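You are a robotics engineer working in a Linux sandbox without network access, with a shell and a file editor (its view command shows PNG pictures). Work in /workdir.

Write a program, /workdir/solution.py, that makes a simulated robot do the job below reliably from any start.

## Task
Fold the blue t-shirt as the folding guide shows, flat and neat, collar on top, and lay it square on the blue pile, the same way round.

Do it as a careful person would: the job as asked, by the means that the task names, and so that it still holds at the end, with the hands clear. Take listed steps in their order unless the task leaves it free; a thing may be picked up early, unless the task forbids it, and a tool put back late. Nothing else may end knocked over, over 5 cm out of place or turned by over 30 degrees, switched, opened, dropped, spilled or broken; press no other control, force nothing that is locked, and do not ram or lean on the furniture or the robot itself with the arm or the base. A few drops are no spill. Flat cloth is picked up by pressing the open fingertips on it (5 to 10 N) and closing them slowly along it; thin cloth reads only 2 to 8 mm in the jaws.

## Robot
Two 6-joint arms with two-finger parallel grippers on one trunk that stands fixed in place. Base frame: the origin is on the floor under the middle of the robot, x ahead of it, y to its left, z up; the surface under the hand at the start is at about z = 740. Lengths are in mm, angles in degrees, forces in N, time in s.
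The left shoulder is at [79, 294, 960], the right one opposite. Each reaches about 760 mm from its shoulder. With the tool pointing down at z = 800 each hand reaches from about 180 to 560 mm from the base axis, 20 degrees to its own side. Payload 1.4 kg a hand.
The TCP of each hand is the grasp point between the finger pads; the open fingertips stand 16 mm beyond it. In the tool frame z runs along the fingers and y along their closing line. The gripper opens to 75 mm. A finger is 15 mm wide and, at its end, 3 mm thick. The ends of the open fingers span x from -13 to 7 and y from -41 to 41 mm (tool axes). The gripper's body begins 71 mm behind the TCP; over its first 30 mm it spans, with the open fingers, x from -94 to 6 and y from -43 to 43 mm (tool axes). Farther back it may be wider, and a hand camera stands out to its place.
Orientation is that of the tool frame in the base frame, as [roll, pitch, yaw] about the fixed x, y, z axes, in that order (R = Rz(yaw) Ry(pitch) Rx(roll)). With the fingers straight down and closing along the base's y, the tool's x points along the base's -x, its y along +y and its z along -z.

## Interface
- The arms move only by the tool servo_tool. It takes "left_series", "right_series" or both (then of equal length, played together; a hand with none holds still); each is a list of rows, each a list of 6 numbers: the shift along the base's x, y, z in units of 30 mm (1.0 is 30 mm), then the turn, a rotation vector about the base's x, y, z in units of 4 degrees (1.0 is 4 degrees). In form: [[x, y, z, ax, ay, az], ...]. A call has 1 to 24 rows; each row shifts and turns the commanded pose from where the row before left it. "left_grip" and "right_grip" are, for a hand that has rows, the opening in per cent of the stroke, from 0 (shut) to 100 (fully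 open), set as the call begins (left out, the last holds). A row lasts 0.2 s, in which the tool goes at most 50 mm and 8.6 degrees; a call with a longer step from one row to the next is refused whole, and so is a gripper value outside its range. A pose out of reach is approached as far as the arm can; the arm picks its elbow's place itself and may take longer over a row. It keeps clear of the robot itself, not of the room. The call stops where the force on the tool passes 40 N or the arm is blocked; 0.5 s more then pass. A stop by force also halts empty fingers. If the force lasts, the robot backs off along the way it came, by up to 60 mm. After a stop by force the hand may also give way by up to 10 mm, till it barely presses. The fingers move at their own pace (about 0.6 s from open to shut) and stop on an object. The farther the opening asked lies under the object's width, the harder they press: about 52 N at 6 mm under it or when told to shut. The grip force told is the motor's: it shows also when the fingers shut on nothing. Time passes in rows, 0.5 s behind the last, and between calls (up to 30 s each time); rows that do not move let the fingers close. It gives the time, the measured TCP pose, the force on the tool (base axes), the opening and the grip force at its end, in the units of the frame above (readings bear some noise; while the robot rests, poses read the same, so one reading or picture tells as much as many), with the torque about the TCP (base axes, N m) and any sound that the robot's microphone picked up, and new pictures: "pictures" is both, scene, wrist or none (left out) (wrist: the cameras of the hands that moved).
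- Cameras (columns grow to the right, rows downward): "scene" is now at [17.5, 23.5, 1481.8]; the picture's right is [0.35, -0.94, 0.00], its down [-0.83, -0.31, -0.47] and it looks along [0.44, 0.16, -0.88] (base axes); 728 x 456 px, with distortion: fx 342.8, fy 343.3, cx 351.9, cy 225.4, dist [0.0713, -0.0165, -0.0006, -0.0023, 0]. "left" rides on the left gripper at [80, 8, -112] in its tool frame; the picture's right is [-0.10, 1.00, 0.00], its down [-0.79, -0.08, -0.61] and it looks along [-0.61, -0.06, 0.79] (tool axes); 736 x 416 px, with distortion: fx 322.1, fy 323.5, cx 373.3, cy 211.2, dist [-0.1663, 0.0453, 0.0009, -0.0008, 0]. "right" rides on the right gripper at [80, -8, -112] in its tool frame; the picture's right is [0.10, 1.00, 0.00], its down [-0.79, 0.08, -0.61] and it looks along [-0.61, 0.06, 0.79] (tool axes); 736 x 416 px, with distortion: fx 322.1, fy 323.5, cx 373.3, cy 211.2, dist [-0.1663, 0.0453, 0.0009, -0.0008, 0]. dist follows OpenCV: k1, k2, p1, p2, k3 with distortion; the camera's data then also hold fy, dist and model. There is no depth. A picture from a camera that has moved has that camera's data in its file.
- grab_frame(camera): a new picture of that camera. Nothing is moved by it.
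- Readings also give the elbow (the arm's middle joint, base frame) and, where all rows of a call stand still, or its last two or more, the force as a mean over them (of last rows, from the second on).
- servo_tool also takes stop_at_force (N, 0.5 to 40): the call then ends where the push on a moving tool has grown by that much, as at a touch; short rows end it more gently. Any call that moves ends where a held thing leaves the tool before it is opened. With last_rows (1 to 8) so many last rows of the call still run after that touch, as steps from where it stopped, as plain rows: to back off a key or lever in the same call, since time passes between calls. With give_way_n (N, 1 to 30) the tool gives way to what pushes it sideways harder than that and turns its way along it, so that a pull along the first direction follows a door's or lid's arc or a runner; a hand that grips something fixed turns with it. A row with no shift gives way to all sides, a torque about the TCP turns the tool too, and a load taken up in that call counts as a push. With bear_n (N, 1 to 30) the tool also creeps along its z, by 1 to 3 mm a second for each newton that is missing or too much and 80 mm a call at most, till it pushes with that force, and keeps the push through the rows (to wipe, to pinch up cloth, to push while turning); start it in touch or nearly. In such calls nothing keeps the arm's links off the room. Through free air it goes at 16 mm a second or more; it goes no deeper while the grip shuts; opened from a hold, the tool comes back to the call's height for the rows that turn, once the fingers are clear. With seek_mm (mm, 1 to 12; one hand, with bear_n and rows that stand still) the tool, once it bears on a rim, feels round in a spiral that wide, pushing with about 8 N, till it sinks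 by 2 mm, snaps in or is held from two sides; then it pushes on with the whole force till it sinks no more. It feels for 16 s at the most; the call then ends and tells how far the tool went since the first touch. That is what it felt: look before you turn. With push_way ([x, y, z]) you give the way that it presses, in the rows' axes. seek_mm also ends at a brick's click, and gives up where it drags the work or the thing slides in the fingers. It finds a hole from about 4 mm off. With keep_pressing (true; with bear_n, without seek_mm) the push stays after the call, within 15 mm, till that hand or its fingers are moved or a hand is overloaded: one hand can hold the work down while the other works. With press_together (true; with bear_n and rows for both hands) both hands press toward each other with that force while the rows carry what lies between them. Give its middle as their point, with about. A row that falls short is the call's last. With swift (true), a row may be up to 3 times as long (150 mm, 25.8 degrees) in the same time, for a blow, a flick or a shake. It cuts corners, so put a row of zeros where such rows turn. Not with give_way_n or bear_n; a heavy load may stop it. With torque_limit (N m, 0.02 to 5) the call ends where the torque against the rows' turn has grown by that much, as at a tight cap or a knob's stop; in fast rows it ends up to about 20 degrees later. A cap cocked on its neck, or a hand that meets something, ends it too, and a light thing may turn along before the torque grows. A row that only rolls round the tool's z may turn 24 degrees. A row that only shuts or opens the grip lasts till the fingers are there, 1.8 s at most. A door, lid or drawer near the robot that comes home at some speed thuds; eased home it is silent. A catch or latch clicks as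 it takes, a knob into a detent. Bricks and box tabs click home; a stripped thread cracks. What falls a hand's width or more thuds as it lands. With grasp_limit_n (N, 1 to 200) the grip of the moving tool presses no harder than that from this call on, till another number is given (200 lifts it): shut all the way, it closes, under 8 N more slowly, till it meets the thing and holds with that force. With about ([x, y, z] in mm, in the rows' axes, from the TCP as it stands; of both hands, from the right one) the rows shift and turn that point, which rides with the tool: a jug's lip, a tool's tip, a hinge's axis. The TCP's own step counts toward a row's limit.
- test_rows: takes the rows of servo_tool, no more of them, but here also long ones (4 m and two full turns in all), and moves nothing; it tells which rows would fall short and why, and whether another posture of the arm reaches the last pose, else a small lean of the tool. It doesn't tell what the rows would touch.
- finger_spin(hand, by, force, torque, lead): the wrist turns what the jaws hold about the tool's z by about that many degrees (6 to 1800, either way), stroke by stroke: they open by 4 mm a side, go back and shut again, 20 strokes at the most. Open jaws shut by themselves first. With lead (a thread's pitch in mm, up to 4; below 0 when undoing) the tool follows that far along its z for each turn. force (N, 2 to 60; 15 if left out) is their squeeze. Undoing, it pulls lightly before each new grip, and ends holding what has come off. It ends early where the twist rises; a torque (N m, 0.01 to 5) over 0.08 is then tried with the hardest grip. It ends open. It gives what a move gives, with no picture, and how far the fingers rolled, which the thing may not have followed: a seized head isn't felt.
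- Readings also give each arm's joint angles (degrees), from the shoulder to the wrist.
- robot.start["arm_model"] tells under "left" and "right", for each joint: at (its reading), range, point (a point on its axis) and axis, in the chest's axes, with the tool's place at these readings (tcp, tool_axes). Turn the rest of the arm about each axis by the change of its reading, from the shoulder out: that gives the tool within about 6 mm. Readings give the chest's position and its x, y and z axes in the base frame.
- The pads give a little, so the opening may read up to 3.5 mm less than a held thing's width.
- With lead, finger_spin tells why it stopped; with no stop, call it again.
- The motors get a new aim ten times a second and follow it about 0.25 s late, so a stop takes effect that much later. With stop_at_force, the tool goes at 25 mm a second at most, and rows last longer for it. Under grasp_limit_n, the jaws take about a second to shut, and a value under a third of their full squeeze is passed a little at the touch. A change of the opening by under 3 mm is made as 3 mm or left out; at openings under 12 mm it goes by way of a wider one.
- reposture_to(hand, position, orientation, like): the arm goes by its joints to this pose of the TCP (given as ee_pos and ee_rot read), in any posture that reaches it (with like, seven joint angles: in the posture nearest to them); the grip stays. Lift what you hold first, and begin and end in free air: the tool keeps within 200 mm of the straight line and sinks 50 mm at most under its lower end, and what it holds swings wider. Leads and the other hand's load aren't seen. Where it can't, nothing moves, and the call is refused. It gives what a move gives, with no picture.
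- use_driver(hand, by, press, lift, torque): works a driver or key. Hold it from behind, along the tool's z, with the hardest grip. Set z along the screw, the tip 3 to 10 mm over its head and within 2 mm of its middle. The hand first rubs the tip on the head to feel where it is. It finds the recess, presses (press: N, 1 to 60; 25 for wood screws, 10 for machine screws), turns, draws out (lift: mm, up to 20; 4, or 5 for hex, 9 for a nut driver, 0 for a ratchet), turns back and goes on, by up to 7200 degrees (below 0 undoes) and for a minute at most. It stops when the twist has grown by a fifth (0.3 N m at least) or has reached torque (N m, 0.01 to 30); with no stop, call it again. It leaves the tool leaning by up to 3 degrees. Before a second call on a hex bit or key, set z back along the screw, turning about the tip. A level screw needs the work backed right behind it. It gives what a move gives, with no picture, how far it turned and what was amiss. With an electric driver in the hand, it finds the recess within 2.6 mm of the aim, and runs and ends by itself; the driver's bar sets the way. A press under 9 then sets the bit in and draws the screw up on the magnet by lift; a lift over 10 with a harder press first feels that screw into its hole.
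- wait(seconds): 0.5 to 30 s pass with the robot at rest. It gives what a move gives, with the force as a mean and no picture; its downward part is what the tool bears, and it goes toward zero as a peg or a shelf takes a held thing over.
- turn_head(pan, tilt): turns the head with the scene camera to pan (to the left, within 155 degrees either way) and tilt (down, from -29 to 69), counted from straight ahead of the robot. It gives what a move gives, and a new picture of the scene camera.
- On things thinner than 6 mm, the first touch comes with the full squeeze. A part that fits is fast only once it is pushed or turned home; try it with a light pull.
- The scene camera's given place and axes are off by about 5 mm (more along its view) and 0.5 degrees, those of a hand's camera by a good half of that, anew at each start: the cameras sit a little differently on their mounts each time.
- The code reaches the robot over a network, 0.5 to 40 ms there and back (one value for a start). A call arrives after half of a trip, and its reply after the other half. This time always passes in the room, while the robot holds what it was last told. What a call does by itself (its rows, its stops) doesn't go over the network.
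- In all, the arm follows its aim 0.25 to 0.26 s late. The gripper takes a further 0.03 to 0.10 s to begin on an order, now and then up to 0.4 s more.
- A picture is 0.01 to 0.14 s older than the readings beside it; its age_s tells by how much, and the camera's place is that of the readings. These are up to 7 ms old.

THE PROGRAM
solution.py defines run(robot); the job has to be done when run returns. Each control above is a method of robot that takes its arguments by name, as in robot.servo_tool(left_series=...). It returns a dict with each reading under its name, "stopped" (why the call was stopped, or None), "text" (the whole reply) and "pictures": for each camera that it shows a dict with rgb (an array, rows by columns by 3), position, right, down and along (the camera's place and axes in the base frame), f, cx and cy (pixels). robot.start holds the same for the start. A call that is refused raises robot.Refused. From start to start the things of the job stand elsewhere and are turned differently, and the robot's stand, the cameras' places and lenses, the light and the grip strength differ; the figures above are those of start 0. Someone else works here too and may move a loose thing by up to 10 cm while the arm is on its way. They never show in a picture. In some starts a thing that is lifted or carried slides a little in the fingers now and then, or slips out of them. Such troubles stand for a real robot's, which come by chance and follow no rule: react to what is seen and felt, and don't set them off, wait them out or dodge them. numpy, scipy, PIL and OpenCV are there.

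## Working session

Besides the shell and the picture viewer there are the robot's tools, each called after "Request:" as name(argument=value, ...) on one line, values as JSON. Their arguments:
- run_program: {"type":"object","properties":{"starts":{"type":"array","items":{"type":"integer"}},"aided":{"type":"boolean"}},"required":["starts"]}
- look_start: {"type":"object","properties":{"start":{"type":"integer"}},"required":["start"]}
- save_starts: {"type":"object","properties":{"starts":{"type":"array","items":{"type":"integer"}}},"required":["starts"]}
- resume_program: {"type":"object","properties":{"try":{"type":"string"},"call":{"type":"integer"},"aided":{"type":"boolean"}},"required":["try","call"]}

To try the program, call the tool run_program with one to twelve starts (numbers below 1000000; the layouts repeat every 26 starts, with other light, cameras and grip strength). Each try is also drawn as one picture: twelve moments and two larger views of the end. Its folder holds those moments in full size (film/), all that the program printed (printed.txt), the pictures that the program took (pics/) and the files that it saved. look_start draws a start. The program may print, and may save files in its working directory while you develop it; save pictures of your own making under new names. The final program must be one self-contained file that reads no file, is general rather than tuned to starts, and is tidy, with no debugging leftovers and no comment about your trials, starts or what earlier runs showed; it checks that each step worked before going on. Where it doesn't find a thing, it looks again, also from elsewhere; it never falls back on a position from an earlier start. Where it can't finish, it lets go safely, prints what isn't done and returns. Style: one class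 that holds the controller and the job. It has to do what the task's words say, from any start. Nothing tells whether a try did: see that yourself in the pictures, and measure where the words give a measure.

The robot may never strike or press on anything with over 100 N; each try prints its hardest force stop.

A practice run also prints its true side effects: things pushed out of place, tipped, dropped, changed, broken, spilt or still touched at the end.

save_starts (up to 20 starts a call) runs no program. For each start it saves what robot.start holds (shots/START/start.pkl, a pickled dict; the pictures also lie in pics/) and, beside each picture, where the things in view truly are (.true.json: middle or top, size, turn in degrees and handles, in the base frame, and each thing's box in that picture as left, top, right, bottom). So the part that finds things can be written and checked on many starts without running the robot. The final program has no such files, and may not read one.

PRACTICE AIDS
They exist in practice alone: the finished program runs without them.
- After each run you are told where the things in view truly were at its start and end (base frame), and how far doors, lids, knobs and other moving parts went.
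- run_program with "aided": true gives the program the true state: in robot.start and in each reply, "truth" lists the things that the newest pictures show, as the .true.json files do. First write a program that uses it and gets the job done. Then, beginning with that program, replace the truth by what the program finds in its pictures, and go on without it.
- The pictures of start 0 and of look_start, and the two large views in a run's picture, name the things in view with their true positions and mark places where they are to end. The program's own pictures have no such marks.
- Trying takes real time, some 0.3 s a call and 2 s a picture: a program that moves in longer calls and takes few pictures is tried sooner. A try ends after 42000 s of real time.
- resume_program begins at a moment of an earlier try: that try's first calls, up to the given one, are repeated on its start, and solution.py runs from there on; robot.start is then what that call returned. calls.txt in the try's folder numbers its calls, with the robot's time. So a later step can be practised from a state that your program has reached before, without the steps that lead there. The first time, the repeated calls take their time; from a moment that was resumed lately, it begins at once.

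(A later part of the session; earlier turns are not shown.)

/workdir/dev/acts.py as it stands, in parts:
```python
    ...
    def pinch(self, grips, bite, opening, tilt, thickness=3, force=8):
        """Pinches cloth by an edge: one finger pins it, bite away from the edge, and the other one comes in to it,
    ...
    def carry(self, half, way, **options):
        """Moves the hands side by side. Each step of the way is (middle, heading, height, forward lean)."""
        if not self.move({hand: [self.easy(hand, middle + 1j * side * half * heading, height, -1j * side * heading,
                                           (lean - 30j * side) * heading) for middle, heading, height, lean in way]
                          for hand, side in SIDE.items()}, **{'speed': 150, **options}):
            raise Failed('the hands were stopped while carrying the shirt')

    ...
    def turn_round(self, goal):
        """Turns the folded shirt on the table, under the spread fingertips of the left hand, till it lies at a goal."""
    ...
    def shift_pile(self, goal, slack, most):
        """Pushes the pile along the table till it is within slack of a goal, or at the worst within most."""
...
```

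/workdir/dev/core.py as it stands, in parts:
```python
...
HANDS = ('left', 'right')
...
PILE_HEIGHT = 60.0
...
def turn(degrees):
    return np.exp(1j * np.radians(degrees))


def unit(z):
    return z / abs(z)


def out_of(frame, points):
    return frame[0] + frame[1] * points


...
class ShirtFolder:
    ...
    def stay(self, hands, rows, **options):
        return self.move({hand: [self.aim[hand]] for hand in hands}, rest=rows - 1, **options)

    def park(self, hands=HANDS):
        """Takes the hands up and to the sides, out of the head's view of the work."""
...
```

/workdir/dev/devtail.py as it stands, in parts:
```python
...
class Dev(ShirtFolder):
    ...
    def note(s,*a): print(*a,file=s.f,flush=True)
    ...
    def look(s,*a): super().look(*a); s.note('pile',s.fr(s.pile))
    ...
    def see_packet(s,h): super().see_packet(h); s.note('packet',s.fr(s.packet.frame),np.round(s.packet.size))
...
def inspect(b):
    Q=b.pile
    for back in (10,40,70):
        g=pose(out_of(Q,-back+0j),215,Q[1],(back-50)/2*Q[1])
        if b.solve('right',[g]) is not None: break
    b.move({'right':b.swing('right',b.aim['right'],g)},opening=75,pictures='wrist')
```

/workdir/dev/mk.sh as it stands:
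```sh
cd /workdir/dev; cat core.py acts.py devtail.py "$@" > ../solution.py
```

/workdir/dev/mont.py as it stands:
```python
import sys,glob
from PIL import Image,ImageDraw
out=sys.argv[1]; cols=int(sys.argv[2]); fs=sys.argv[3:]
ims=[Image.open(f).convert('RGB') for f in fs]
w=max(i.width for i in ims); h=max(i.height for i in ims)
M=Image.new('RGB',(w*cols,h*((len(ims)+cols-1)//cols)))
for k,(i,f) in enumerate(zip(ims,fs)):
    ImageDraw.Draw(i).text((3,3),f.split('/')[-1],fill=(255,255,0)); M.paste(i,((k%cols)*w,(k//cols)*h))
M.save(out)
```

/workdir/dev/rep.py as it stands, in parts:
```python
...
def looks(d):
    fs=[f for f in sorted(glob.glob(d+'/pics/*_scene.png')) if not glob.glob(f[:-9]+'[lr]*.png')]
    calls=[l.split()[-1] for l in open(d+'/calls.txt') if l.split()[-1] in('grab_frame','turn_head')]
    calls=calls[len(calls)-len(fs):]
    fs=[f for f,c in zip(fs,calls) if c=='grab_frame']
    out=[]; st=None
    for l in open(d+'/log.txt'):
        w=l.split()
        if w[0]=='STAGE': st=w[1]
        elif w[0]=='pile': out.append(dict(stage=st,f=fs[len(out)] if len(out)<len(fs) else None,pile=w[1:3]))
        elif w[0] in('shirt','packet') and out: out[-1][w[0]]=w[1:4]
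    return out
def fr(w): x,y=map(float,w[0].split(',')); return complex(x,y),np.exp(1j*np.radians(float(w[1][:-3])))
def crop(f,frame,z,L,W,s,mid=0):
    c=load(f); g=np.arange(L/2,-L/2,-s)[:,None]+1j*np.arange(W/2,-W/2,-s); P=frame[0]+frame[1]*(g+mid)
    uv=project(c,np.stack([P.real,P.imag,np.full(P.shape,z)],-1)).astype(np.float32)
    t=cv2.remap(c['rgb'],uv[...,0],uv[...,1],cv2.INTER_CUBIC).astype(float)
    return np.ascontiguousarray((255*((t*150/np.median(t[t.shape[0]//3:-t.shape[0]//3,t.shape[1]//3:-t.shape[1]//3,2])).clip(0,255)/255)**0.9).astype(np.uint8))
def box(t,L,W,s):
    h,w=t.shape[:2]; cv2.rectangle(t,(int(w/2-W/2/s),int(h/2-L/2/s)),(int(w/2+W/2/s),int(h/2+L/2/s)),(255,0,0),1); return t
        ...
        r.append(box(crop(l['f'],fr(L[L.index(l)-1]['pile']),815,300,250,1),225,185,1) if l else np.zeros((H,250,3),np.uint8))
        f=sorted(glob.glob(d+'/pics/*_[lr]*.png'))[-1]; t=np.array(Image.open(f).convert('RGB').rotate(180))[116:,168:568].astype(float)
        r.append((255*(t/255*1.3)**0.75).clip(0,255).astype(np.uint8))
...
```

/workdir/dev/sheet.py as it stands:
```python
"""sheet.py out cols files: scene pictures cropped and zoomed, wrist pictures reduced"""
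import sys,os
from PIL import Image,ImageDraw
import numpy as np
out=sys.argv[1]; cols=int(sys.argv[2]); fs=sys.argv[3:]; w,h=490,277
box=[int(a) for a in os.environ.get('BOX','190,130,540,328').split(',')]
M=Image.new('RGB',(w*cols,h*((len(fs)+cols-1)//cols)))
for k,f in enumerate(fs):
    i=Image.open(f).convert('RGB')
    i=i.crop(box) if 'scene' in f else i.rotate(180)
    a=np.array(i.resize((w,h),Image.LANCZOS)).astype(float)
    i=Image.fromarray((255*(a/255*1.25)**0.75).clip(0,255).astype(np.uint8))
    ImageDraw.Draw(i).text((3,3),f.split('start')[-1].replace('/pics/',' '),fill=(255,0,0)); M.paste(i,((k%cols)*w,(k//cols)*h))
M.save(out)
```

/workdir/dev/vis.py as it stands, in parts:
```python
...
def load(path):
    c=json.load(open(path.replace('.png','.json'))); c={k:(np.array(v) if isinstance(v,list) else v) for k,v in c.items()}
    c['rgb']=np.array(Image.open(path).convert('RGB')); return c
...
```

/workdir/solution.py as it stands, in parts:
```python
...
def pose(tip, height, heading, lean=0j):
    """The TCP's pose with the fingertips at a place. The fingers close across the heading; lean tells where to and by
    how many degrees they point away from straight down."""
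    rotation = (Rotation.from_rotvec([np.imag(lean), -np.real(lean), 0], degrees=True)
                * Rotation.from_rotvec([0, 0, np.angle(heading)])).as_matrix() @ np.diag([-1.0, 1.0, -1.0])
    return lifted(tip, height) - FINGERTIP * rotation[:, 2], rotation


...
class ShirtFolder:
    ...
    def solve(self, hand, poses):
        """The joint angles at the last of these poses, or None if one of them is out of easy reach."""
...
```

```bash
cd /workdir; for s in 609 610 618 623; do echo == $s; sed -n '/STAGE lay_on_pile/,/STAGE shift/p' runs/052_start$s/log.txt | grep "pinch.press\|locate\|^packet\|^pile" | cut -c1-130;  grep look runs/052_start$s/log.txt | grep -o "top_z': [0-9]*" | cut -c9- | tr '\n' ' '; done
```

```text
== 609
pile 359,-137 12deg
packet 426,125 180deg (222+187j)
locate left (1+3j) 0.94 offset [ 1.  -6.  -1.2]
locate right (-0+14j) 0.92 offset [-10.    1.    8.1]
locate left (-0+1j) 0.94 offset [ 2. -3. -0.]
locate right (-0-2j) 0.97 offset [-10.   15.   11.7]
78 pinch.press l t 137.7 [374.5 200.7 762.6] off [-3.3 -0.1  7.2] F [0.0, -0.7, -0.6] cop - w 2.8  
78 pinch.press r t 137.7 [383.4  65.3 759.1] off [7.4 9.7 5.8] F [-2.3, -1.6, 8.6] cop -4 w 6.0  
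pile 359,-138 12deg
packet 453,130 178deg (210+188j)
locate left (2-2j) 0.89 offset [ 2. -2. -0.]
locate right (-0-2j) 0.99 offset [-10.   13.   11.7]
locate left (1+2j) 0.89 offset [ 4.  -4.   1.8]
locate right (-0+2j) 0.99 offset [-10.   11.    9.6]
89 pinch.press l t 155.6 [428.1 201.1 756.3] off [ 6.5 -3.1  0.6] F [-0.7, 0.0, 7.6] cop -6 w 6.4  
89 pinch.press r t 155.6 [414.4  55.3 759.7] off [-10.5  -9.1  -8.8] F [-2.7, -2.0, 5.0] cop 7 w 5.4  
pile 349,-138 6deg
748 767 769 771 781 955 787 782 782 782 782 849 846 == 610
pile 387,-138 10deg
packet 445,124 -170deg (220+187j)
locate left (-8-1j) 0.94 offset [15.  10.  -9.4]
locate right (1+5j) 0.96 offset [ 0. -2. -0.]
locate left (-0+3j) 0.94 offset [ 7.  9. -7.]
locate right (1-3j) 0.97 offset [1.  3.  3.4]
106 pinch.press l t 171.6 [382.2 191.5 766. ] off [-4.2  3.  10.3] F [-1.3, -0.1, 1.6] cop - w 1.8  
106 pinch.press r t 171.6 [419.1  53.8 757.1] off [ 9.8 11.5  4.8] F [-2.6, 0.0, 7.8] cop -6 w 7.1  
pile 387,-139 12deg
packet 469,133 -167deg (211+186j)
locate left (1+1j) 0.95 offset [ 7. 12. -7.]
locate right (1-1j) 0.96 offset [2.  0.  3.4]
locate left (-0-0j) 0.95 offset [ 8.  13.  -7.1]
locate right (-1+1j) 0.96 offset [ 3.  -1.   3.3]
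117 pinch.press l t 189.0 [430.2 196.6 754.7] off [ 7.7 -2.5  4.5] F [-2.1, -1.5, 4.3] cop 27 w 6.4  
117 pinch.press r t 189.0 [462.6  64.6 757. ] off [ 9.2  9.1 -2. ] F [-4.1, -1.2, 5.6] cop -22 w 8.4  
pile 386,-140 9deg
751 751 750 768 765 768 784 950 779 777 776 776 776 776 843 842 == 618
pile 296,-139 3deg
packet 436,102 173deg (226+184j)
locate left (-3+4j) 0.93 offset [ -8.  -14.   -0.2]
locate right (-1+2j) 0.94 offset [-2.   9.   4.6]
locate left (-0+3j) 0.94 offset [-11.  -10.    2.1]
locate right (1-8j) 0.94 offset [-3.  11.  11.1]
129 pinch.press l t 208.9 [394.3 171.6 760. ] off [ 2.9 -1.5  3.7] F [-3.0, 0.0, 6.0] cop 20 w 5.5  
129 pinch.press r t 208.9 [373.1  49.6 756.1] off [-1.1 13.2  2.1] F [-4.8, 0.1, 9.0] cop -7 w 6.9  
pile 302,-142 13deg
748 748 769 782 782 782 782 791 790 953 786 781 781 781 781 862 857 853 == 623
pile 316,-143 15deg
packet 421,100 176deg (228+188j)
locate left (14+15j) 0.9 offset [-18.  -20.   10.3]
locate right (6+7j) 0.69 offset [-16.   -7.    0.1]
pile 315,-143 15deg
packet 420,100 176deg (228+188j)
locate left (12+13j) 0.9 offset [-18.  -20.   10.3]
locate right (7+5j) 0.74 offset [-16.   -7.    0.1]
pile 316,-143 15deg
packet 421,100 176deg (228+188j)
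locate left (15+16j) 0.89 offset [-18.  -20.   10.3]
locate right (5+8j) 0.67 offset [-16.   -7.    0.1]
748 753 768 776 776 775 781 779 950 792 781 781 781 781 781 
```

```bash
cd /workdir; for s in 622 605 609 610 618; do echo == $s; sed -n '/STAGE lay_on_pile/,/STAGE shift/p' runs/052_start$s/log.txt | grep " touch \|pinch.press" | cut -c1-105 | awk '/press/{n++} {print} n==2{exit}'; done; tail -8 runs/052_start605/log.txt | cut -c1-260
```

```text
== 622
99 touch l t 156.4 [349.3 194.5 764.3] off [0.3 2.8 0.5] F [-0.4, 0.4, 1.8] cop - w 57.7  
99 touch r t 156.4 [376.8  46.9 767.7] off [ 0.8 -0.4  4.8] F [-0.5, 0.3, 6.0] cop 45 w 57.7  
100 touch l t 157.2 [349.4 194.  761.9] off [0.4 2.3 1.1] F [0.3, 0.3, 1.7] cop - w 57.7  
101 touch l t 157.9 [349.1 194.  760.8] off [0.1 2.3 3. ] F [-5.9, 6.4, 22.9] cop -30 w 57.7  
102 touch l t 158.6 [349.3 194.  761. ] off [0.3 2.3 2.2] F [-6.2, 5.4, 19.8] cop -27 w 57.7  
103 touch l t 159.3 [349.2 194.  761.2] off [0.2 2.3 1.4] F [-3.4, 5.7, 16.3] cop -33 w 57.7  
105 touch l t 161.2 [348.6 194.4 760.7] off [-0.4  2.7  1. ] F [-2.9, 3.3, 12.0] cop -30 w 57.7  
105 touch r t 161.2 [376.2  47.5 761.2] off [0.2 0.2 3.3] F [-1.2, -0.5, 1.2] cop - w 57.7  
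106 touch r t 161.9 [376.1  47.9 759.7] off [0.1 0.6 4.8] F [-0.8, -1.4, 6.6] cop 24 w 57.7  
107 pinch.press l t 163.6 [375.4 199.5 766.5] off [-1.5  2.8 10.4] F [0.8, -0.2, -0.9] cop - w 2.8  
107 pinch.press r t 163.6 [406.2  60.8 758. ] off [2.3 8.4 5.9] F [-1.8, 0.4, 10.0] cop 6 w 8.4  
== 605
99 touch l t 158.2 [333.6 203.3 764.4] off [-0.7  0.4  1.7] F [-1.0, 0.3, 1.8] cop - w 57.4  
99 touch r t 158.2 [345.8  57.  765.5] off [-0.9  1.7  3.3] F [-1.7, -3.2, 5.5] cop 20 w 57.9  
100 touch l t 158.9 [333.3 203.7 761.7] off [-1.   0.8  2. ] F [-3.1, 2.0, 8.1] cop -20 w 57.6  
101 pinch.press l t 159.8 [332.9 201.2 758.8] off [-29.7  -2.1   3.8] F [-2.8, -0.3, 1.9] cop - w 26.0 st
101 pinch.press r t 159.8 [348.1  64.4 758.7] off [-25.9   1.7   5.3] F [1.1, 1.6, 0.7] cop - w 26.0 stop
== 609
76 touch l t 135.2 [347.3 204.  762.7] off [-2.1  2.2 -0.5] F [0.3, -0.2, 0.4] cop - w 58.0  
76 touch r t 135.2 [348.2  52.2 764.9] off [ 0.6 -1.4  1.6] F [0.4, 0.0, 2.6] cop - w 57.8  
77 touch l t 135.9 [346.9 203.1 761.7] off [-2.5  1.3  1.5] F [-1.5, 1.7, 10.8] cop -36 w 58.0  
77 touch r t 135.9 [348.6  53.7 764.1] off [1.  0.1 3.6] F [-0.9, -1.8, 7.9] cop 31 w 57.8  
78 pinch.press l t 137.7 [374.5 200.7 762.6] off [-3.3 -0.1  7.2] F [0.0, -0.7, -0.6] cop - w 2.8  
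78 pinch.press r t 137.7 [383.4  65.3 759.1] off [7.4 9.7 5.8] F [-2.3, -1.6, 8.6] cop -4 w 6.0  
== 610
104 touch l t 169.1 [356.5 191.5 765.7] off [-2.   4.9  1. ] F [-0.7, 0.6, 0.8] cop - w 57.7  
104 touch r t 169.1 [384.8  36.9 765.9] off [2.4 2.5 3.6] F [0.8, 0.9, 1.1] cop - w 58.0  
105 touch l t 169.8 [356.  190.7 763.6] off [-2.5  4.1  1.9] F [-0.8, 1.4, 5.4] cop -29 w 57.7  
105 touch r t 169.8 [385.2  36.5 764.6] off [2.8 2.1 5.3] F [0.6, 0.2, 5.5] cop 50 w 58.0  
106 pinch.press l t 171.6 [382.2 191.5 766. ] off [-4.2  3.  10.3] F [-1.3, -0.1, 1.6] cop - w 1.8  
106 pinch.press r t 171.6 [419.1  53.8 757.1] off [ 9.8 11.5  4.8] F [-2.6, 0.0, 7.8] cop -6 w 7.1  
== 618
124 touch l t 203.7 [362.7 177.6 762.8] off [-0.5  1.   2.2] F [-1.9, 2.6, 12.3] cop -28 w 57.5  
124 touch r t 203.7 [344.8  43.2 767. ] off [-1.3  3.2  0.2] F [-1.7, -2.8, 6.7] cop 24 w 58.0  
126 touch r t 205.5 [343.3  42.  761.7] off [-2.8  2.  -1. ] F [-1.1, -1.4, 0.1] cop - w 58.0  
127 touch r t 206.2 [343.7  43.2 760.3] off [-2.4  3.2  0.6] F [-1.2, -1.1, 3.2] cop - w 58.0  
128 touch r t 207.0 [344.3  45.2 760. ] off [-1.8  5.2  2.9] F [-0.8, -2.0, 7.0] cop 30 w 58.0  
129 pinch.press l t 208.9 [394.3 171.6 760. ] off [ 2.9 -1.5  3.7] F [-3.0, 0.0, 6.0] cop 20 w 5.5  
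129 pinch.press r t 208.9 [373.1  49.6 756.1] off [-1.1 13.2  2.1] F [-4.8, 0.1, 9.0] cop -7 w 6.9  
102 let_go r t 161.0 [347.9  63.6 801.4] off [-0.2 -0.8 -2.3] F [-0.2, -0.3, -1.1] cop - w 5.7  
103 park l t 163.2 [382.1 187.9 936.9] off [ 122.1 -282.1  -13.1] F [3.2, -8.2, -1.0] cop - w 2.6 stopped in row 9 (left hand): the force on the tool passed its limit at 49 N (the readings are from after the  
103 park r t 163.2 [432.  -16.6 928.6] off [232.  583.4 -21.4] F [-4.7, 7.4, -1.5] cop - w 5.1 stopped in row 9 (left hand): the force on the tool passed its limit at 49 N (the readings are from after the  
104 park l t 164.6 [387.8 187.5 960. ] off [ 127.8 -282.5   10. ] F [-0.1, -11.9, -0.7] cop - w 2.4 stopped in row 5 (right hand): the force on the tool passed its limit at 48 N (the readings are from after the 
104 park r t 164.6 [447.7 -68.5 953. ] off [247.7 531.5   3. ] F [-1.3, 12.4, -0.2] cop - w 4.4 stopped in row 5 (right hand): the force on the tool passed its limit at 48 N (the readings are from after the 
105 park l t 167.1 [354.5 255.9 966.6] off [  94.5 -214.1   16.6] F [1.9, -11.9, 0.9] cop - w 2.4 stopped in row 11 (right hand): the force on the tool passed its limit at 47 N (the readings are from after th 
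105 park r t 167.1 [ 407.3 -289.3  955. ] off [207.3 310.7   5. ] F [2.1, 10.3, 0.1] cop - w 3.1 stopped in row 11 (right hand): the force on the tool passed its limit at 47 N (the readings are from after th 
FAILED an arm cannot be taken aside
```

```bash
cd /workdir; python3 dev/sheet.py /tmp/a.png 2 runs/052_start610/pics/{124_left,124_right,128_left,128_right,140_left,140_right}.png
```

```text
(no output)
```

View /tmp/a.png

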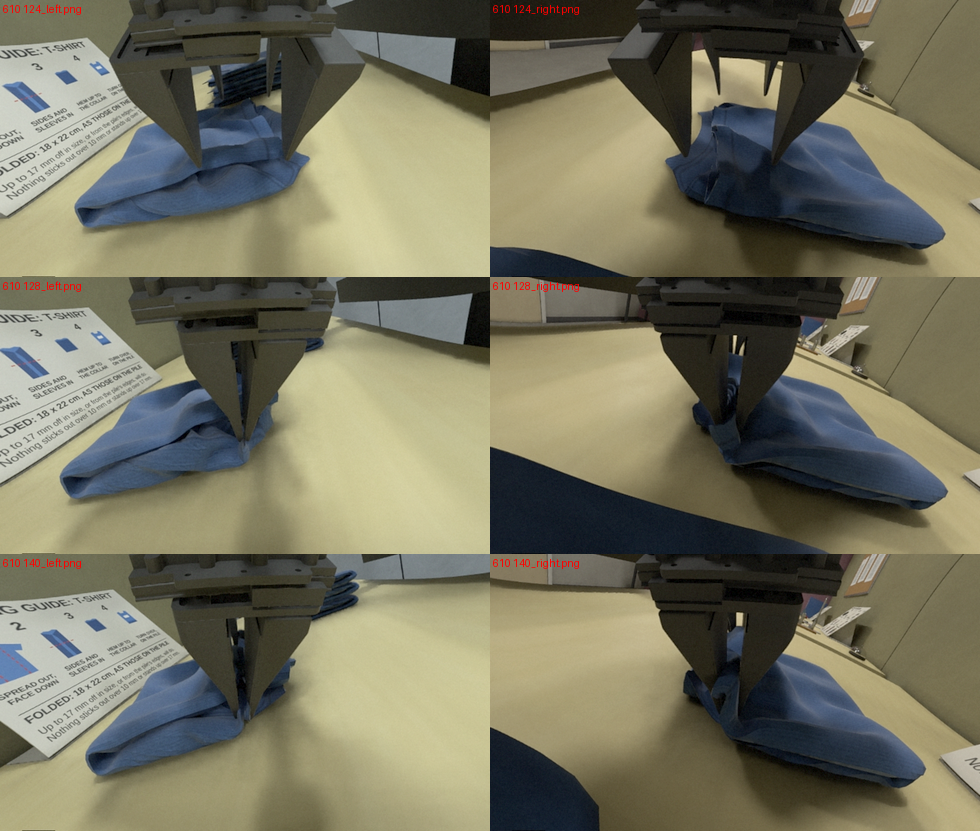

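```bash
cd /workdir; ls runs | tr '\n' ' '; for f in dev/e{5,6,7,8,9,10,11,12,13,14,15,16,17,18,19,20,21}.py; do echo "== $f $(wc -l <$f) $(date -r $f +%d_%H:%M)"; grep -o '#.*\|""".*' $f | head -4 | cut -c1-140; done; grep -h "slide.press" runs/052*/log.txt | cut -c1-110; nproc
```

```text
003_start7 004_start2 004_start28 004_start54 005_start102 005_start128 005_start154 005_start24 005_start50 005_start76 006_start102 006_start24 006_start50 006_start76 007_start11 007_start115 007_start141 007_start37 007_start63 007_start89 008_start11 008_start115 008_start141 008_start167 008_start193 008_start219 008_start245 008_start271 008_start297 008_start37 008_start63 008_start89 009_start11 009_start2 009_start24 009_start37 010_start11 010_start115 010_start141 010_start37 010_start63 010_start89 011_start24 012_start24 013_start24 014_start24 015_start24 016_start24 017_start24 018_start24 019_start24 020_start24 021_start24 022_start24 023_start24 024_start24 025_start24 026_start24 027_start11 027_start115 027_start141 027_start37 027_start63 027_start89 028_start180 028_start203 028_start217 028_start259 028_start272 028_start301 029_start336 029_start359 029_start373 029_start415 029_start428 029_start457 030_start24 031_start336 032_start336 033_start24 034_start336 035_start24 036_start480 036_start492 036_start496 036_start519 036_start541 036_start586 037_start336 038_start336 039_start336 040_start336 041_start336 042_start336 043_start336 044_start336 045_start336 046_start336 047_start336 048_start336 049_start336 050_start336 051_start19 051_start22 051_start6 052_start605 052_start609 052_start610 052_start618 052_start622 052_start623 == dev/e5.py 5 03_14:00
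== dev/e6.py 12 03_16:20
== dev/e7.py 34 03_14:59
== dev/e8.py 11 03_14:57
== dev/e9.py 4 03_15:18
== dev/e10.py 22 03_15:48
== dev/e11.py 13 03_16:03
== dev/e12.py 17 03_21:52
== dev/e13.py 31 03_22:08
"""side: the edge that is taken"""
== dev/e14.py 22 03_22:28
== dev/e15.py 22 03_22:22
== dev/e16.py 11 03_23:17
== dev/e17.py 42 03_23:26
== dev/e18.py 46 04_00:22
== dev/e19.py 35 04_00:56
== dev/e20.py 42 04_01:10
== dev/e21.py 5 04_01:17
9 slide.press l t 13.7 [607.7 200.  758.4] off [-0.6 -1.   4.1] F [-5.8, 1.8, 5.7] cop -4 w 49.9  
9 slide.press r t 13.7 [623.2 -28.3 758.6] off [6.2 5.3 5.6] F [-5.5, -2.1, 6.5] cop -11 w 49.9  
11 slide.press l t 15.5 [587.2 207.  758. ] off [-1.2  0.4  9.2] F [-6.9, 0.7, 9.8] cop 17 w 50.0  
11 slide.press r t 15.5 [645.7 -14.3 756.8] off [7.4 7.6 7.3] F [-6.6, -2.7, 7.1] cop 15 w 50.0  
10 slide.press l t 15.5 [603.2 260.3 757.6] off [ 0.6 -1.   6.2] F [-5.6, 0.8, 6.6] cop -2 w 49.9  
10 slide.press r t 15.5 [633.6  34.4 766.6] off [9.1 7.6 4.3] F [-6.3, -3.4, 6.2] cop -12 w 49.9  
82 slide.press l t 126.7 [637.5 156.1 760.8] off [ 1.8 -0.2  6.5] F [-7.1, 2.1, 6.8] cop 12 w 29.9  
12 slide.press l t 15.1 [619.9  87.6 752.2] off [ 6.  -3.5  6.9] F [-6.4, 2.7, 7.0] cop -2 w 50.1  
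12 slide.press r t 15.1 [ 611.1 -142.8  761.8] off [2.2 0.7 2.3] F [-7.0, -1.2, 5.4] cop -20 w 50.1  
9 slide.press l t 13.9 [600.9 156.1 768.3] off [-4.7 -4.   7.3] F [-7.8, 0.7, 10.2] cop 6 w 50.0  
9 slide.press r t 13.9 [626.8 -67.6 758.5] off [4.  5.8 5. ] F [-7.5, -1.4, 5.8] cop 10 w 50.0  
61 slide.press l t 104.4 [632.6  47.  773.1] off [ 3.7 -8.   9. ] F [-5.8, 1.7, 7.4] cop -3 w 30.4  
2
```

```bash
cd /workdir; cat dev/e12.py dev/e14.py dev/e15.py dev/e16.py | cut -c1-220; cat dev/e20.py | cut -c1-220 | head -24
```

```text
import re
def run(robot):
    b=Dev(robot); b.park()
    def T(name,L,R):
        P={}
        for h,(tip,z,hd,lean) in (('left',L),('right',R)):
            g=pose(tip,z,turn(hd),lean)
            if b.solve(h,[g]) is None: b.note('R',name,'IK',h); return
            P[h]=[g]
        t=b.test(P); m=re.findall(r'[^\n]*short[^\n]*',t)
        b.note('R',name,'OK' if not m else ' | '.join(x[-120:] for x in m))
    for d in (70,85):
      for pn,pf in ((20,0),(35,0),(45,10),(35,-10)):
        for ln,lf in ((15,15),(0,20),(-15,20),(-30,20),(15,45),(-30,0),(-20,-20),(-45,-15)):
            T(('nearL',d,pn,pf,ln,lf),(400-d-58j,10,0,complex(pn,ln)),(400+d-58j,10,0,complex(pf,lf)))
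        for ln,lf in ((15,15),(20,0),(20,-15),(35,0),(45,10),(0,-30),(-20,-20),(-15,-45)):
            T(('nearR',d,pn,pf,ln,lf),(400+d-8j,10,0,complex(pf,lf)),(400-d-8j,10,0,complex(pn,ln)))
import re
def run(robot):
    b=Dev(robot); b.note=lambda *a:None
    b.move({'left':[pose(450+200j,60,1,-20j)],'right':[pose(330-130j,60,1,20+10j)]},opening=0)
    b.stay(['right'],4,opening=46)
    for ln,lf in ((-10,-18),(-10,-35),(-10,-45),(15,-18),(28,-18)):
        for yn,yf in ((0,0),(0,-20),(20,-20)):
            out=[]
            for p,q in ((20,0),(30,0),(20,15),(30,15),(30,28)):
                Hn,Hf=turn(yn),turn(yf)
                N=pose(320+0j,25,Hn,p+1j*ln)
                t=b.test({'right':[N,N,N],'left':[pose(490+200j,25,Hf,q+1j*lf),pose(490+0j,25,Hf,q+1j*lf),pose(420+0j,25,Hf,q+1j*lf)]})
                if not out and ln==-10 and lf==-18 and yf==0: print(t)
                res='>170'
                for gap in (170,155,140,125,110):
                    t=b.test({'right':[N,N],'left':[pose(320+gap+200j,25,Hf,q+1j*lf),pose(320+gap+0j,25,Hf,q+1j*lf)]})
                    if 'short' in t:
                        if 'other arm' not in t: res+='?'
                        break
                    res=str(gap)
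                out.append(res)
            print((ln,lf),(yn,yf),out)
def rest(b,v):
    b.find_packet(); F=b.packet; U=F[1]; Q=b.pile; bite=36
    e=complex(b.cloth.real[abs(b.cloth.imag)<5].max())
    p=b.pinch({'right':(out_of(F,e),U,1j*U,34)},bite,50,6,10)['right']
    L=e.real+b.size.real/2-bite
    b.move({'right':[b.easy('right',p-back*U,h,1j*U,34j*U*k) for back,h,k in ((0,30,1),(0.15*L,0.55*L,.8),(0.45*L,0.9*L,.4),(0.55*L,L+85,0))]},speed=150,pictures='both')
    a,c=p-0.55*L*U,out_of(Q,-125)+b.offset; sweep=np.angle(Q[1]/U,deg=True)-180
    b.move({'right':[b.easy('right',a+(c-a)*s,L+85,1j*U*turn(sweep*s)) for s in np.arange(1,7)/6]},pictures='both')
    b.move({'right':[b.easy('right',out_of(Q,-112+f*L)+b.offset,62+h,-1j*Q[1],-t*Q[1]) for f,h,t in ((0,L,0),(0.3,0.8*L,5),(0.6,0.55*L,10),(0.9,50,15),(1,24,15))]},speed=150,pictures='both')
    b.stay(['right'],1,opening=28)
    b.move({'right':[b.easy('right',out_of(Q,-112+L+25)+b.offset,62+24,-1j*Q[1],-15*Q[1])]},speed=100)
    b.park(['right']); b.look(); inspect(b)
def inspect(b):
    Q=b.pile
    for back in (25,50,80):
        g=pose(out_of(Q,-back+0j),190,Q[1],(back-25)/2*Q[1])
        if b.solve('right',[g]) is not None: break
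    b.move({'right':b.swing('right',b.aim['right'],g)},opening=75,pictures='wrist')
def run(robot):
    b=Dev(robot); b.shirt=(0j,1+0j); b.offset=6-2j
    try: rest(b,0)
    except Failed as e: print('FAILED',e)
def rest(b,v):
    b.find_packet(); b.spin(395-15j,195-np.angle(b.packet[1],deg=True)); b.find_packet(); b.pics='wrist'
    loc=b.locate
    def locate(h,p):
        o,m=loc(h,p); b.note('raw',o); return complex(o.real,b.offset.imag+0.3*(o.imag-b.offset.imag)),m
    b.locate=locate
    b.lay_down((400-15j,1+0j),0,bite=32,opening=46,tilt=16); b.shirt=(0j,1+0j); b.find_packet(); b.pile=b.packet; inspect(b)
def run(robot):
    b=Dev(robot); b.shirt=(0j,1+0j); b.offset=4-2j
    try: rest(b,0)
    except Failed as e: print('FAILED',e)
def nudge(s,shifts,force,**o):
    return s.move({h:[(s.aim[h][0]+sh-[0,0,np.clip((force-s.state[h+'_ft_force'][2])/3,-1.0,3)],s.aim[h][1])] for h,sh in shifts.items()},**o)
def feel(s,hands,force=10):
    todo=list(hands)
    for _ in range(12):
        todo=[h for h in todo if s.state[h+'_ft_force'][2]<4.5]
        if not todo: return True
        nudge(s,{h:0 for h in todo},11)
    return False
def pinch(s,grips,bite,opening,tilt=0,thickness=4):
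    def over(hand, offset, height):
        edge, normal, heading, pitch = grips[hand]
        return pose(edge + offset - normal * (bite - half.real), touch + height, heading, pitch * heading - tilt * normal)
    half = opening / 2 * turn(tilt)
    touch, paths = max(half.imag+3, thickness - half.imag), {}
    found={'left':9+4j,'right':7-3j}
    for hand, (edge, normal, heading, pitch) in grips.items():
        above = s.easy(hand, edge + s.offset, 120, heading, pitch * heading - tilt * normal)
        paths[hand] = s.swing(hand, s.aim[hand], above) + [over(hand, found[hand], 30),over(hand, found[hand], {'left':-2,'right':6}[hand])]
    s.move(paths, opening=opening); feel(s,grips)
    n=s.steps
    for i in range(1,n+1):
        w=opening*(1-i/n); d=half/n
        s.press({h:[(s.aim[h][0]+np.r_[xy(-g[1]*d.real),(3 if i>1 else 0)-d.imag],s.aim[h][1])] for h,g in grips.items()},s.force,speed=40,rest=1,opening=w,grasp_limit_n=45,pictures='wrist' if i in((n+1)//2,n) else 'none
```

```bash
cd /workdir/dev; cat >> devtail.py <<'E'
def restore(b,f):
    d=pickle.load(open('/workdir/runs/'+f,'rb'))
    for k,v in d.items(): setattr(b,k,v)
    b.n=int(f[-7:-4])
E
cat > e22.py <<'E'
def take_fold(s,grip):
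    s.see_packet(s.packet.frame[1])
    frame, cloth = s.packet.frame, s.packet.cloth
    end=np.percentile(cloth.real,1)-2
    band=cloth.imag[abs(cloth.real-end-20)<4]
    L,R=out_of(frame,end+1j*(band.min()+22)),out_of(frame,end+1j*(band.max()-22))
    across=unit(L-R)
    places=s.pinch({'left':(L,-frame[1],-across,25),'right':(R,-frame[1],across,25)},*grip)
    return (places['left'] + places['right']) / 2, abs(places['left'] - places['right']) / 2, cloth.real.max()-end
def lay(s,grip):
    s.note('STAGE lay_on_pile',s.n); pickle.dump({k:getattr(s,k) for k in ('offset','aim','shirt','packet','pile','home','pile_height','halves')},open('state_%03d.pkl'%s.n,'wb'))
    middle,half,length=take_fold(s,grip)
    heading=-s.packet.frame[1]; half+=2; top=PILE_HEIGHT+length+25
    s.carry(half,[(middle+out*heading,heading,h,l) for out,h,l in ((0,30,0),(-30,110,0),(-60,180,0),(-60,top,0))])
    way=[(out_of(s.pile,x),s.pile[1],PILE_HEIGHT+h,l) for x,h,l in ((135,length+25,0),(135,length-25,0),(70,length-45,5),(0,length-100,10),(-70,60,20),(-108,22,25),(-125,30,25))]
    s.carry(half,way[:2]); s.carry(half,way[2:4]); s.carry(half,way[4:-1])
    s.stay(HANDS,1,opening=32)
    s.carry(half,way[-1:],speed=90)
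    s.park(); s.pile_height=82; s.look(); inspect(s)
def run(robot):
    b=Dev(robot); restore(b,'052_start610/state_084.pkl'); b.shots={'pinch.press':'wrist','lay.carry':'both'}
    b.turn_round((350+130j,-1+0j))
    b.home=b.pile; b.shift_pile((380-150j,turn(8)),35,60)
    lay(b,(28,44,4,6))
E
sh mk.sh e22.py
```

```text
(no output)
```

Request:
resume_program(try="052_start610", call=84, aided=true)

```text
start 610: the program crashed; ended at 165 s after 17 calls; force stops 0; side effects: family pile was pushed out of place; picture: runs/053_start610/film.png
truly, at the start (base frame, mm): blue t-shirt middle [435.0, 61.0, 742.0], its own corners (two of the hem, then the upper outer ends) [[248.0, -154.0, 742.0], [171.0, 170.0, 742.0], [487.0, 332.0, 744.0], [605.0, -158.0, 743.0]], the middle of its top edge [632.0, 108.0, 742.0], 100% lying open; folded blue t-shirt middle [418.0, -345.0, 792.0], turned -93.0 degrees; folded blue t-shirt middle [421.0, -354.0, 771.0], turned -92.0 degrees; folded blue t-shirt middle [426.0, -350.0, 750.0], turned -95.0 degrees
truly, at the end (base frame, mm): blue t-shirt middle [381.0, 134.0, 752.0], its own corners (two of the hem, then the upper outer ends) [[293.0, 104.0, 744.0], [304.0, 88.0, 748.0], [343.0, 193.0, 747.0], [366.0, 103.0, 756.0]], the middle of its top edge [269.0, 113.0, 742.0], 28% lying open; folded blue t-shirt middle [399.0, -151.0, 792.0], turned -81.0 degrees; folded blue t-shirt middle [405.0, -150.0, 771.0], turned -80.0 degrees; folded blue t-shirt middle [411.0, -148.0, 750.0], turned -80.0 degrees; folding guide middle [816.0, -12.0, 873.0], turned -94.0 degrees
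Traceback (most recent call last):
  File "solution.py", line 792, in run
    lay(b,(28,44,4,6))
    ~~~^^^^^^^^^^^^^^^
  File "solution.py", line 780, in lay
    middle,half,length=take_fold(s,grip)
                       ~~~~~~~~~^^^^^^^^
  File "solution.py", line 777, in take_fold
    return (places['left'] + places['right']) / 2, abs(places['left'] - places['right']) / 2, cloth.real.max()-end
            ~~~~~~^^^^^^^^
TypeError: 'NoneType' object is not subscriptable
```

```bash
cd /workdir; grep -v " park " runs/053_start610/log.txt | cut -c1-250 | grep -v look
```

```text
STAGE turn_round call 84 real 0
85 turn_round l t 130.4 [427.7  42.2 775.9] off [-0.5  1.6 -0.1] F [-1.1, -0.2, 5.7] cop -8 w 74.6  
86 turn_round.press l t 135.8 [354.9 127.8 772.5] off [ 4.9 -2.2 -3.5] F [2.2, -0.6, 5.1] cop 40 w 74.5  
pile 410,-340 -3deg
packet 369,131 162deg (217+182j)
89 turn_round l t 141.6 [365.3 132.7 780.4] off [-4.5  1.2  4.4] F [-0.8, 0.2, 1.6] cop - w 74.6  
90 touch l t 142.4 [365.5 133.1 777.3] off [-4.3  1.6  4.3] F [0.2, 0.1, 4.4] cop 15 w 74.6  
91 touch l t 143.1 [365.4 133.2 776.9] off [-4.4  1.7  6.1] F [0.6, 0.3, 4.8] cop -2 w 74.6  
92 touch l t 143.8 [365.5 133.7 775.3] off [-4.3  2.2  6.6] F [-2.4, 0.3, 8.5] cop 16 w 74.6  
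93 turn_round.press l t 146.8 [357.  132.9 774.2] off [7.  2.9 5.5] F [4.0, -1.5, 9.1] cop 33 w 74.6  
pile 410,-340 -3deg
packet 364,130 -168deg (218+186j)
STAGE shift_pile call 95 real 291
96 shift_pile r t 152.1 [ 423.7 -471.3  869.4] off [0.3 0.3 3.5] F [-2.7, 2.1, -0.2] cop - w 75.0  
97 shift_pile r t 157.1 [ 411.3 -262.6  875.6] off [ 1.4  1.  -0.3] F [1.7, 0.7, -1.8] cop - w 75.0  
pile 390,-148 10deg
STAGE lay_on_pile 99
pile 390,-148 10deg
packet 365,130 -169deg (218+186j)
101 pinch l t 165.2 [451.1 228.8 830.2] off [-2.9  3.3 47.3] F [0.1, -0.6, 1.0] cop - w 43.7  
101 pinch r t 165.2 [483.5  74.4 837.7] off [-1.2  0.1 54.8] F [-2.7, -1.9, -0.4] cop - w 44.0  
   ! right hand out of reach, approached as far as the arm can: row 21 (row 21: the arm can't take that pose from this posture; short by 9.0 mm and 1.0 degrees)
```

```bash
cd /workdir; tail -4 runs/053_start610/calls.txt; cd dev; python3 - <<'E'
s=open('e22.py').read()
s=s.replace("'right':(R,-frame[1],across,25)","'right':(R,-frame[1],across,36)").replace("-across,25)","-across,22)")
s=s.replace("052_start610/state_084.pkl","053_start610/state_099.pkl").replace("""    b.turn_round((350+130j,-1+0j))
    b.home=b.pile; b.shift_pile((380-150j,turn(8)),35,60)
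""","").replace("(28,44,4,6)","(28,44,0,6)")
open('e22.py','w').write(s)
E
sh mk.sh e22.py; cat > /tmp/t.py <<'E'
import pickle,os; os.chdir('/tmp'); exec(open('/workdir/solution.py').read())
class R: start=pickle.load(open('/workdir/shots/12/start.pkl','rb'))
b=ShirtFolder(R())
for p in (25,30,33,36,40): print(p,b.solve('right',[pose(484+80j,30,turn(101),p*turn(101))]))
E
python3 /tmp/t.py
```

```text
98 160.2 s servo_tool
99 160.2 s grab_frame
100 160.4 s grab_frame
101 165.2 s servo_tool
25 None
30 [ 37.06482242  73.69056276  32.91640203  59.09197818  63.31935969
 -60.52033745]
33 [ 36.17368499  70.84598501  39.37884943  54.29480782  60.47516516
 -60.71826279]
36 [ 35.28637889  68.72045436  44.51218467  50.10299222  57.61085555
 -60.83736876]
40 [ 34.1147048   66.60064304  50.1199597   45.02687649  53.76549009
 -60.86303872]
```

Request:
resume_program(try="053_start610", call=99, aided=true)

```text
start 610: the program ran to its end; ended at 188 s after 14 calls; force stops 0; side effects: family pile was pushed out of place; picture: runs/054_start610/film.png
truly, at the start (base frame, mm): blue t-shirt middle [435.0, 61.0, 742.0], its own corners (two of the hem, then the upper outer ends) [[248.0, -154.0, 742.0], [171.0, 170.0, 742.0], [487.0, 332.0, 744.0], [605.0, -158.0, 743.0]], the middle of its top edge [632.0, 108.0, 742.0], 100% lying open; folded blue t-shirt middle [418.0, -345.0, 792.0], turned -93.0 degrees; folded blue t-shirt middle [421.0, -354.0, 771.0], turned -92.0 degrees; folded blue t-shirt middle [426.0, -350.0, 750.0], turned -95.0 degrees
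truly, at the end (base frame, mm): blue t-shirt middle [365.0, -150.0, 817.0], its own corners (two of the hem, then the upper outer ends) [[437.0, -52.0, 818.0], [439.0, -192.0, 810.0], [394.0, -88.0, 821.0], [435.0, -138.0, 809.0]], the middle of its top edge [475.0, -121.0, 804.0], 29% lying open; folded blue t-shirt middle [399.0, -151.0, 792.0], turned -81.0 degrees; folded blue t-shirt middle [405.0, -150.0, 771.0], turned -80.0 degrees; folded blue t-shirt middle [411.0, -148.0, 750.0], turned -80.0 degrees
```

```bash
cd /workdir; grep -v " park " runs/054_start610/log.txt | cut -c1-200 | tail -22; python3 dev/sheet.py /tmp/a.png 3 $(ls runs/054_start610/pics/*.png | tail -22 | grep -v "000_" | sed -n '4,8p;11p;14,17p;21,22p')
```

```text
102 pinch r t 166.4 [485.2  72.2 767.2] off [0.2 1.7 5.7] F [-6.5, -4.7, 3.7] cop - w 44.2  
103 touch l t 167.1 [453.6 223.4 767.7] off [-1.   0.3  4.6] F [-1.1, 1.8, 5.6] cop -17 w 43.7  
103 touch r t 167.1 [485.4  72.5 766.2] off [0.4 2.  7.2] F [3.1, 0.4, 5.3] cop 52 w 44.0  
locate left (-0+5j) 0.96 offset [ 1.  -3.  -2.5]
locate right (-1-3j) 0.97 offset [0.  5.  7.3]
104 pinch.press l t 168.5 [436.1 212.6 759.7] off [ 3.  -1.1  3.5] F [0.3, 0.0, 2.8] cop - w 11.5  
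104 pinch.press r t 168.5 [472.1  75.8 757.5] off [7.6 6.8 5.8] F [-1.0, -2.5, 7.0] cop -9 w 6.2  
105 lay.carry l t 171.6 [ 374.7  206.9 1072.1] off [0.6 0.8 4. ] F [-2.6, 0.0, -3.2] cop - w 1.0  
105 lay.carry r t 171.6 [ 403.6   54.3 1059.9] off [ 1.7 -1.3 -6.6] F [-2.5, -0.8, -2.0] cop - w 5.8  
106 lay.carry l t 174.7 [ 503.4  -48.5 1019.2] off [-4.7  0.3  3.1] F [1.5, -1.3, 2.2] cop - w 1.0  
106 lay.carry r t 174.7 [ 530.3 -199.9 1014.2] off [-2.   0.7 -3.3] F [3.8, -0.7, 0.8] cop - w 5.8  
107 lay.carry l t 176.6 [369.  -72.8 942.7] off [-6.3  1.  -0.2] F [0.8, -1.8, 0.2] cop - w 1.0  
107 lay.carry r t 176.6 [ 401.1 -220.7  940.3] off [ 0.7  2.  -2.6] F [2.6, 0.9, 1.0] cop - w 5.8  
108 lay.carry l t 178.4 [262.7 -92.7 837.6] off [-2.4 -0.1  3.2] F [-0.4, -0.4, 1.6] cop - w 1.0  
108 lay.carry r t 178.4 [ 290.  -240.5  834.7] off [-0.1  0.6  0.3] F [1.9, -0.6, 1.0] cop - w 5.8  
109 lay.stay l t 179.4 [262.2 -92.7 836.5] off [-2.9 -0.1  2.1] F [-0.2, 1.4, 0.7] cop - w 31.9  
109 lay.stay r t 179.4 [ 289.5 -240.7  834.2] off [-0.6  0.4 -0.2] F [-1.4, -0.7, -0.2] cop - w 31.7  
110 lay.carry l t 180.3 [244.1 -94.  842.1] off [-4.2  1.4 -0.3] F [0.1, -0.4, -0.9] cop - w 31.9  
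110 lay.carry r t 180.3 [ 276.5 -244.6  840.4] off [ 3.1 -0.7 -2. ] F [0.8, 0.4, -0.3] cop - w 31.7  
112 look {'centre': [365.0, -150.0, 817.0], 'corners': [[255.0, -97.0, 821.0], [283.0, -258.0, 814.0], [483.0, -212.0, 807.0], [436.0, -23.0, 802.0]], 'top_z': 843.0, 'own_corners': [[437.0, -52.0, 81
pile 380,-131 22deg
113 inspect r t 187.6 [ 345.9 -144.8  967.1] off [ 1.2  1.1 -3.8] F [-3.4, -1.7, -1.7] cop - w 75.0  
```

View /tmp/a.png

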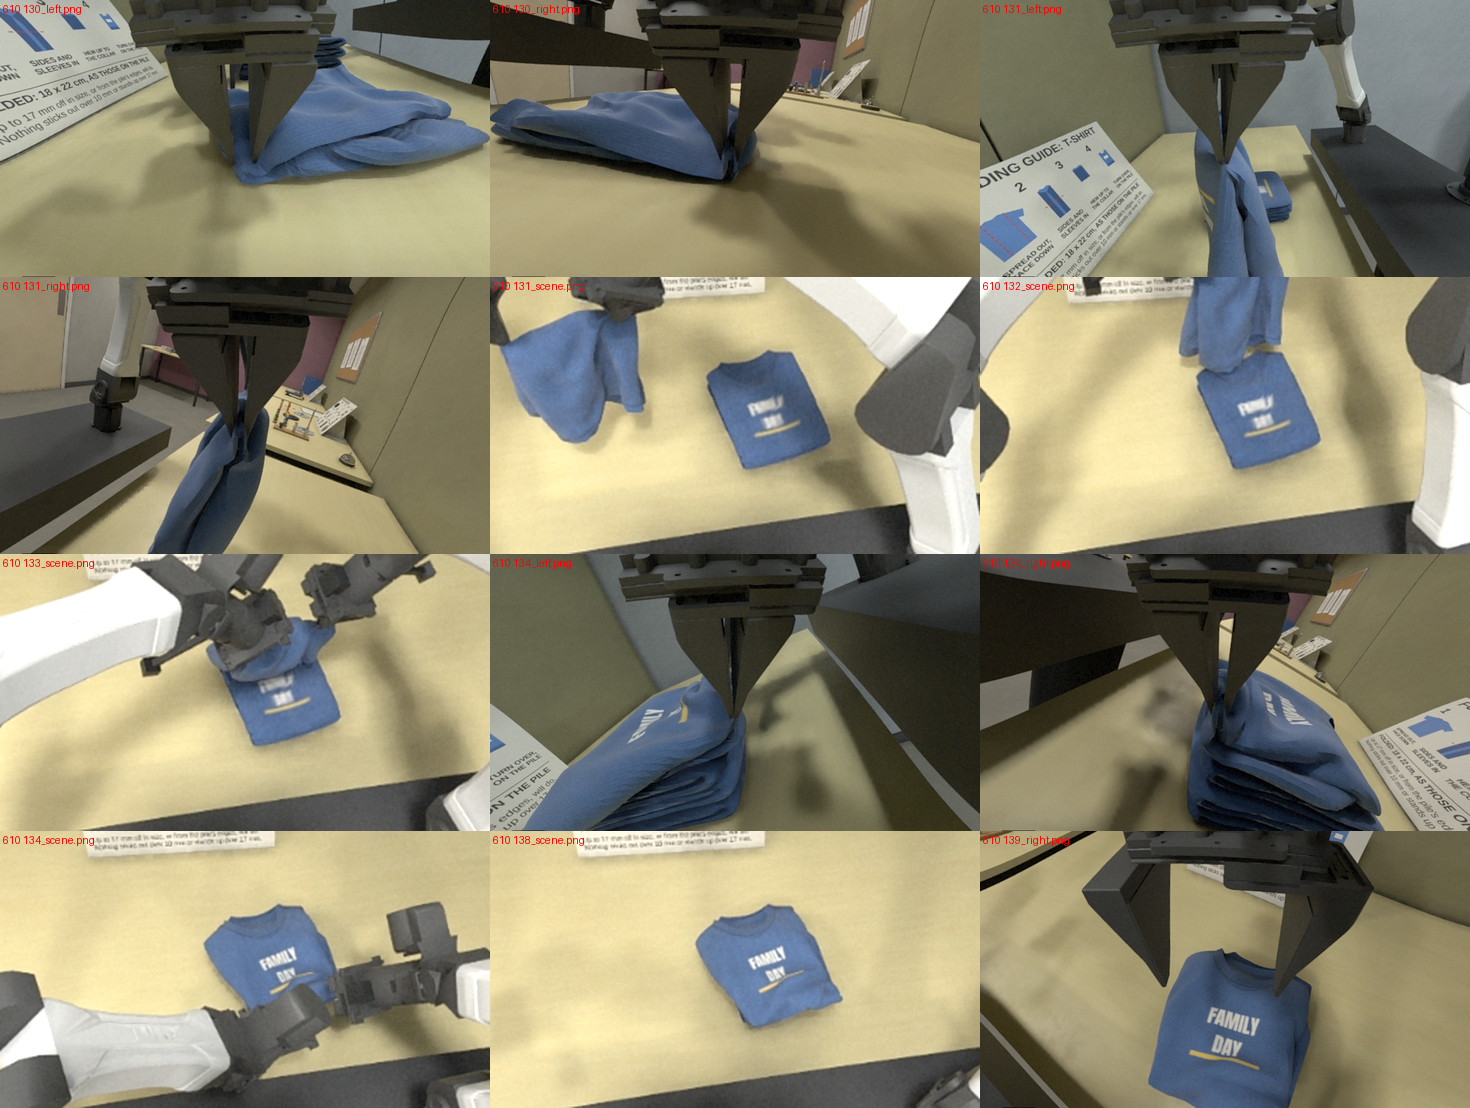

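```bash
cd /workdir; cat > dev/fin.py <<'E'
"""fin.py out rundirs: laid shirt from above with the pile's box, and the last wrist picture"""
import sys; sys.path.insert(0,'/workdir/dev')
from rep import *
al=[]
for d in sys.argv[2:]:
    L=looks(d); x=[l for l in L if 'packet' not in l and l['stage']=='lay_on_pile']
    if not x: continue
    l=x[-1]
    a=box(crop(l['f'],fr(L[L.index(l)-1]['pile']),815,300,250,1),225,185,1)
    f=sorted(glob.glob(d+'/pics/*_[lr]*.png'))[-1]; t=np.array(Image.open(f).convert('RGB').rotate(180))[116:,168:568].astype(float)
    r=np.ascontiguousarray(np.hstack([a,(255*(t/255*1.3)**0.75).clip(0,255).astype(np.uint8)])); cv2.putText(r,d.split('runs/')[-1],(2,14),0,0.5,(255,0,0),2); al.append(r)
if len(al)%2: al.append(al[0]*0)
Image.fromarray(np.vstack([np.hstack(al[i:i+2]) for i in range(0,len(al),2)])).save(sys.argv[1])
E
python3 dev/fin.py /tmp/a.png runs/054_start610 runs/052_start610
```

```text
(no output)
```

View /tmp/a.png

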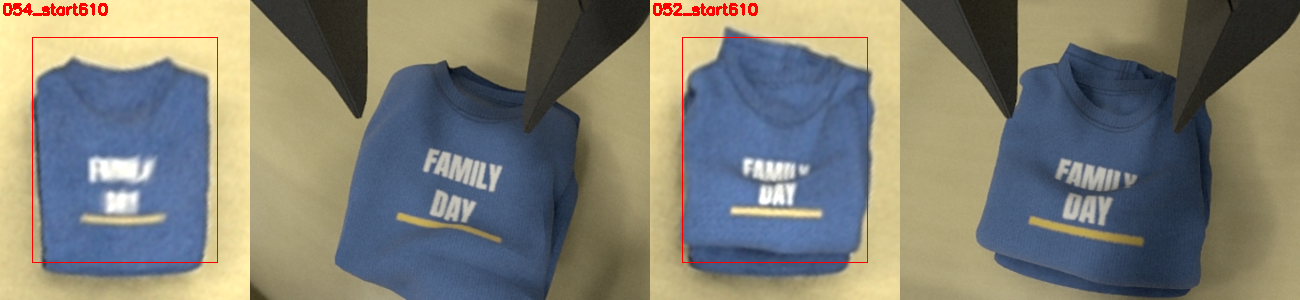

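```bash
cd /workdir; sed -i "s/if not glob.glob(f\[:-9\]+'\[lr\]\*.png')\]/if not glob.glob(f[:-9]+'[lr]*.png') and '000_' not in f]/" dev/rep.py; python3 dev/fin.py /tmp/a.png runs/054_start610 runs/052_start610;  BOX=250,90,450,203 python3 dev/sheet.py /tmp/b.png 3 runs/052_start610/pics/142_{left,right,scene}.png runs/052_start609/pics/$(ls runs/052_start609/pics | grep left.png | tail -3 | head -1 | cut -c1-3)_{left,right,scene}.png; python3 dev/mont.py /tmp/c.png 1 /tmp/a.png; python3 - <<'E'
from PIL import Image
a,b=Image.open('/tmp/a.png'),Image.open('/tmp/b.png'); M=Image.new('RGB',(b.width,a.height+b.height)); M.paste(a,(0,0)); M.paste(b,(0,a.height)); M.save('/tmp/c.png')
E
```

```text
(no output)
```

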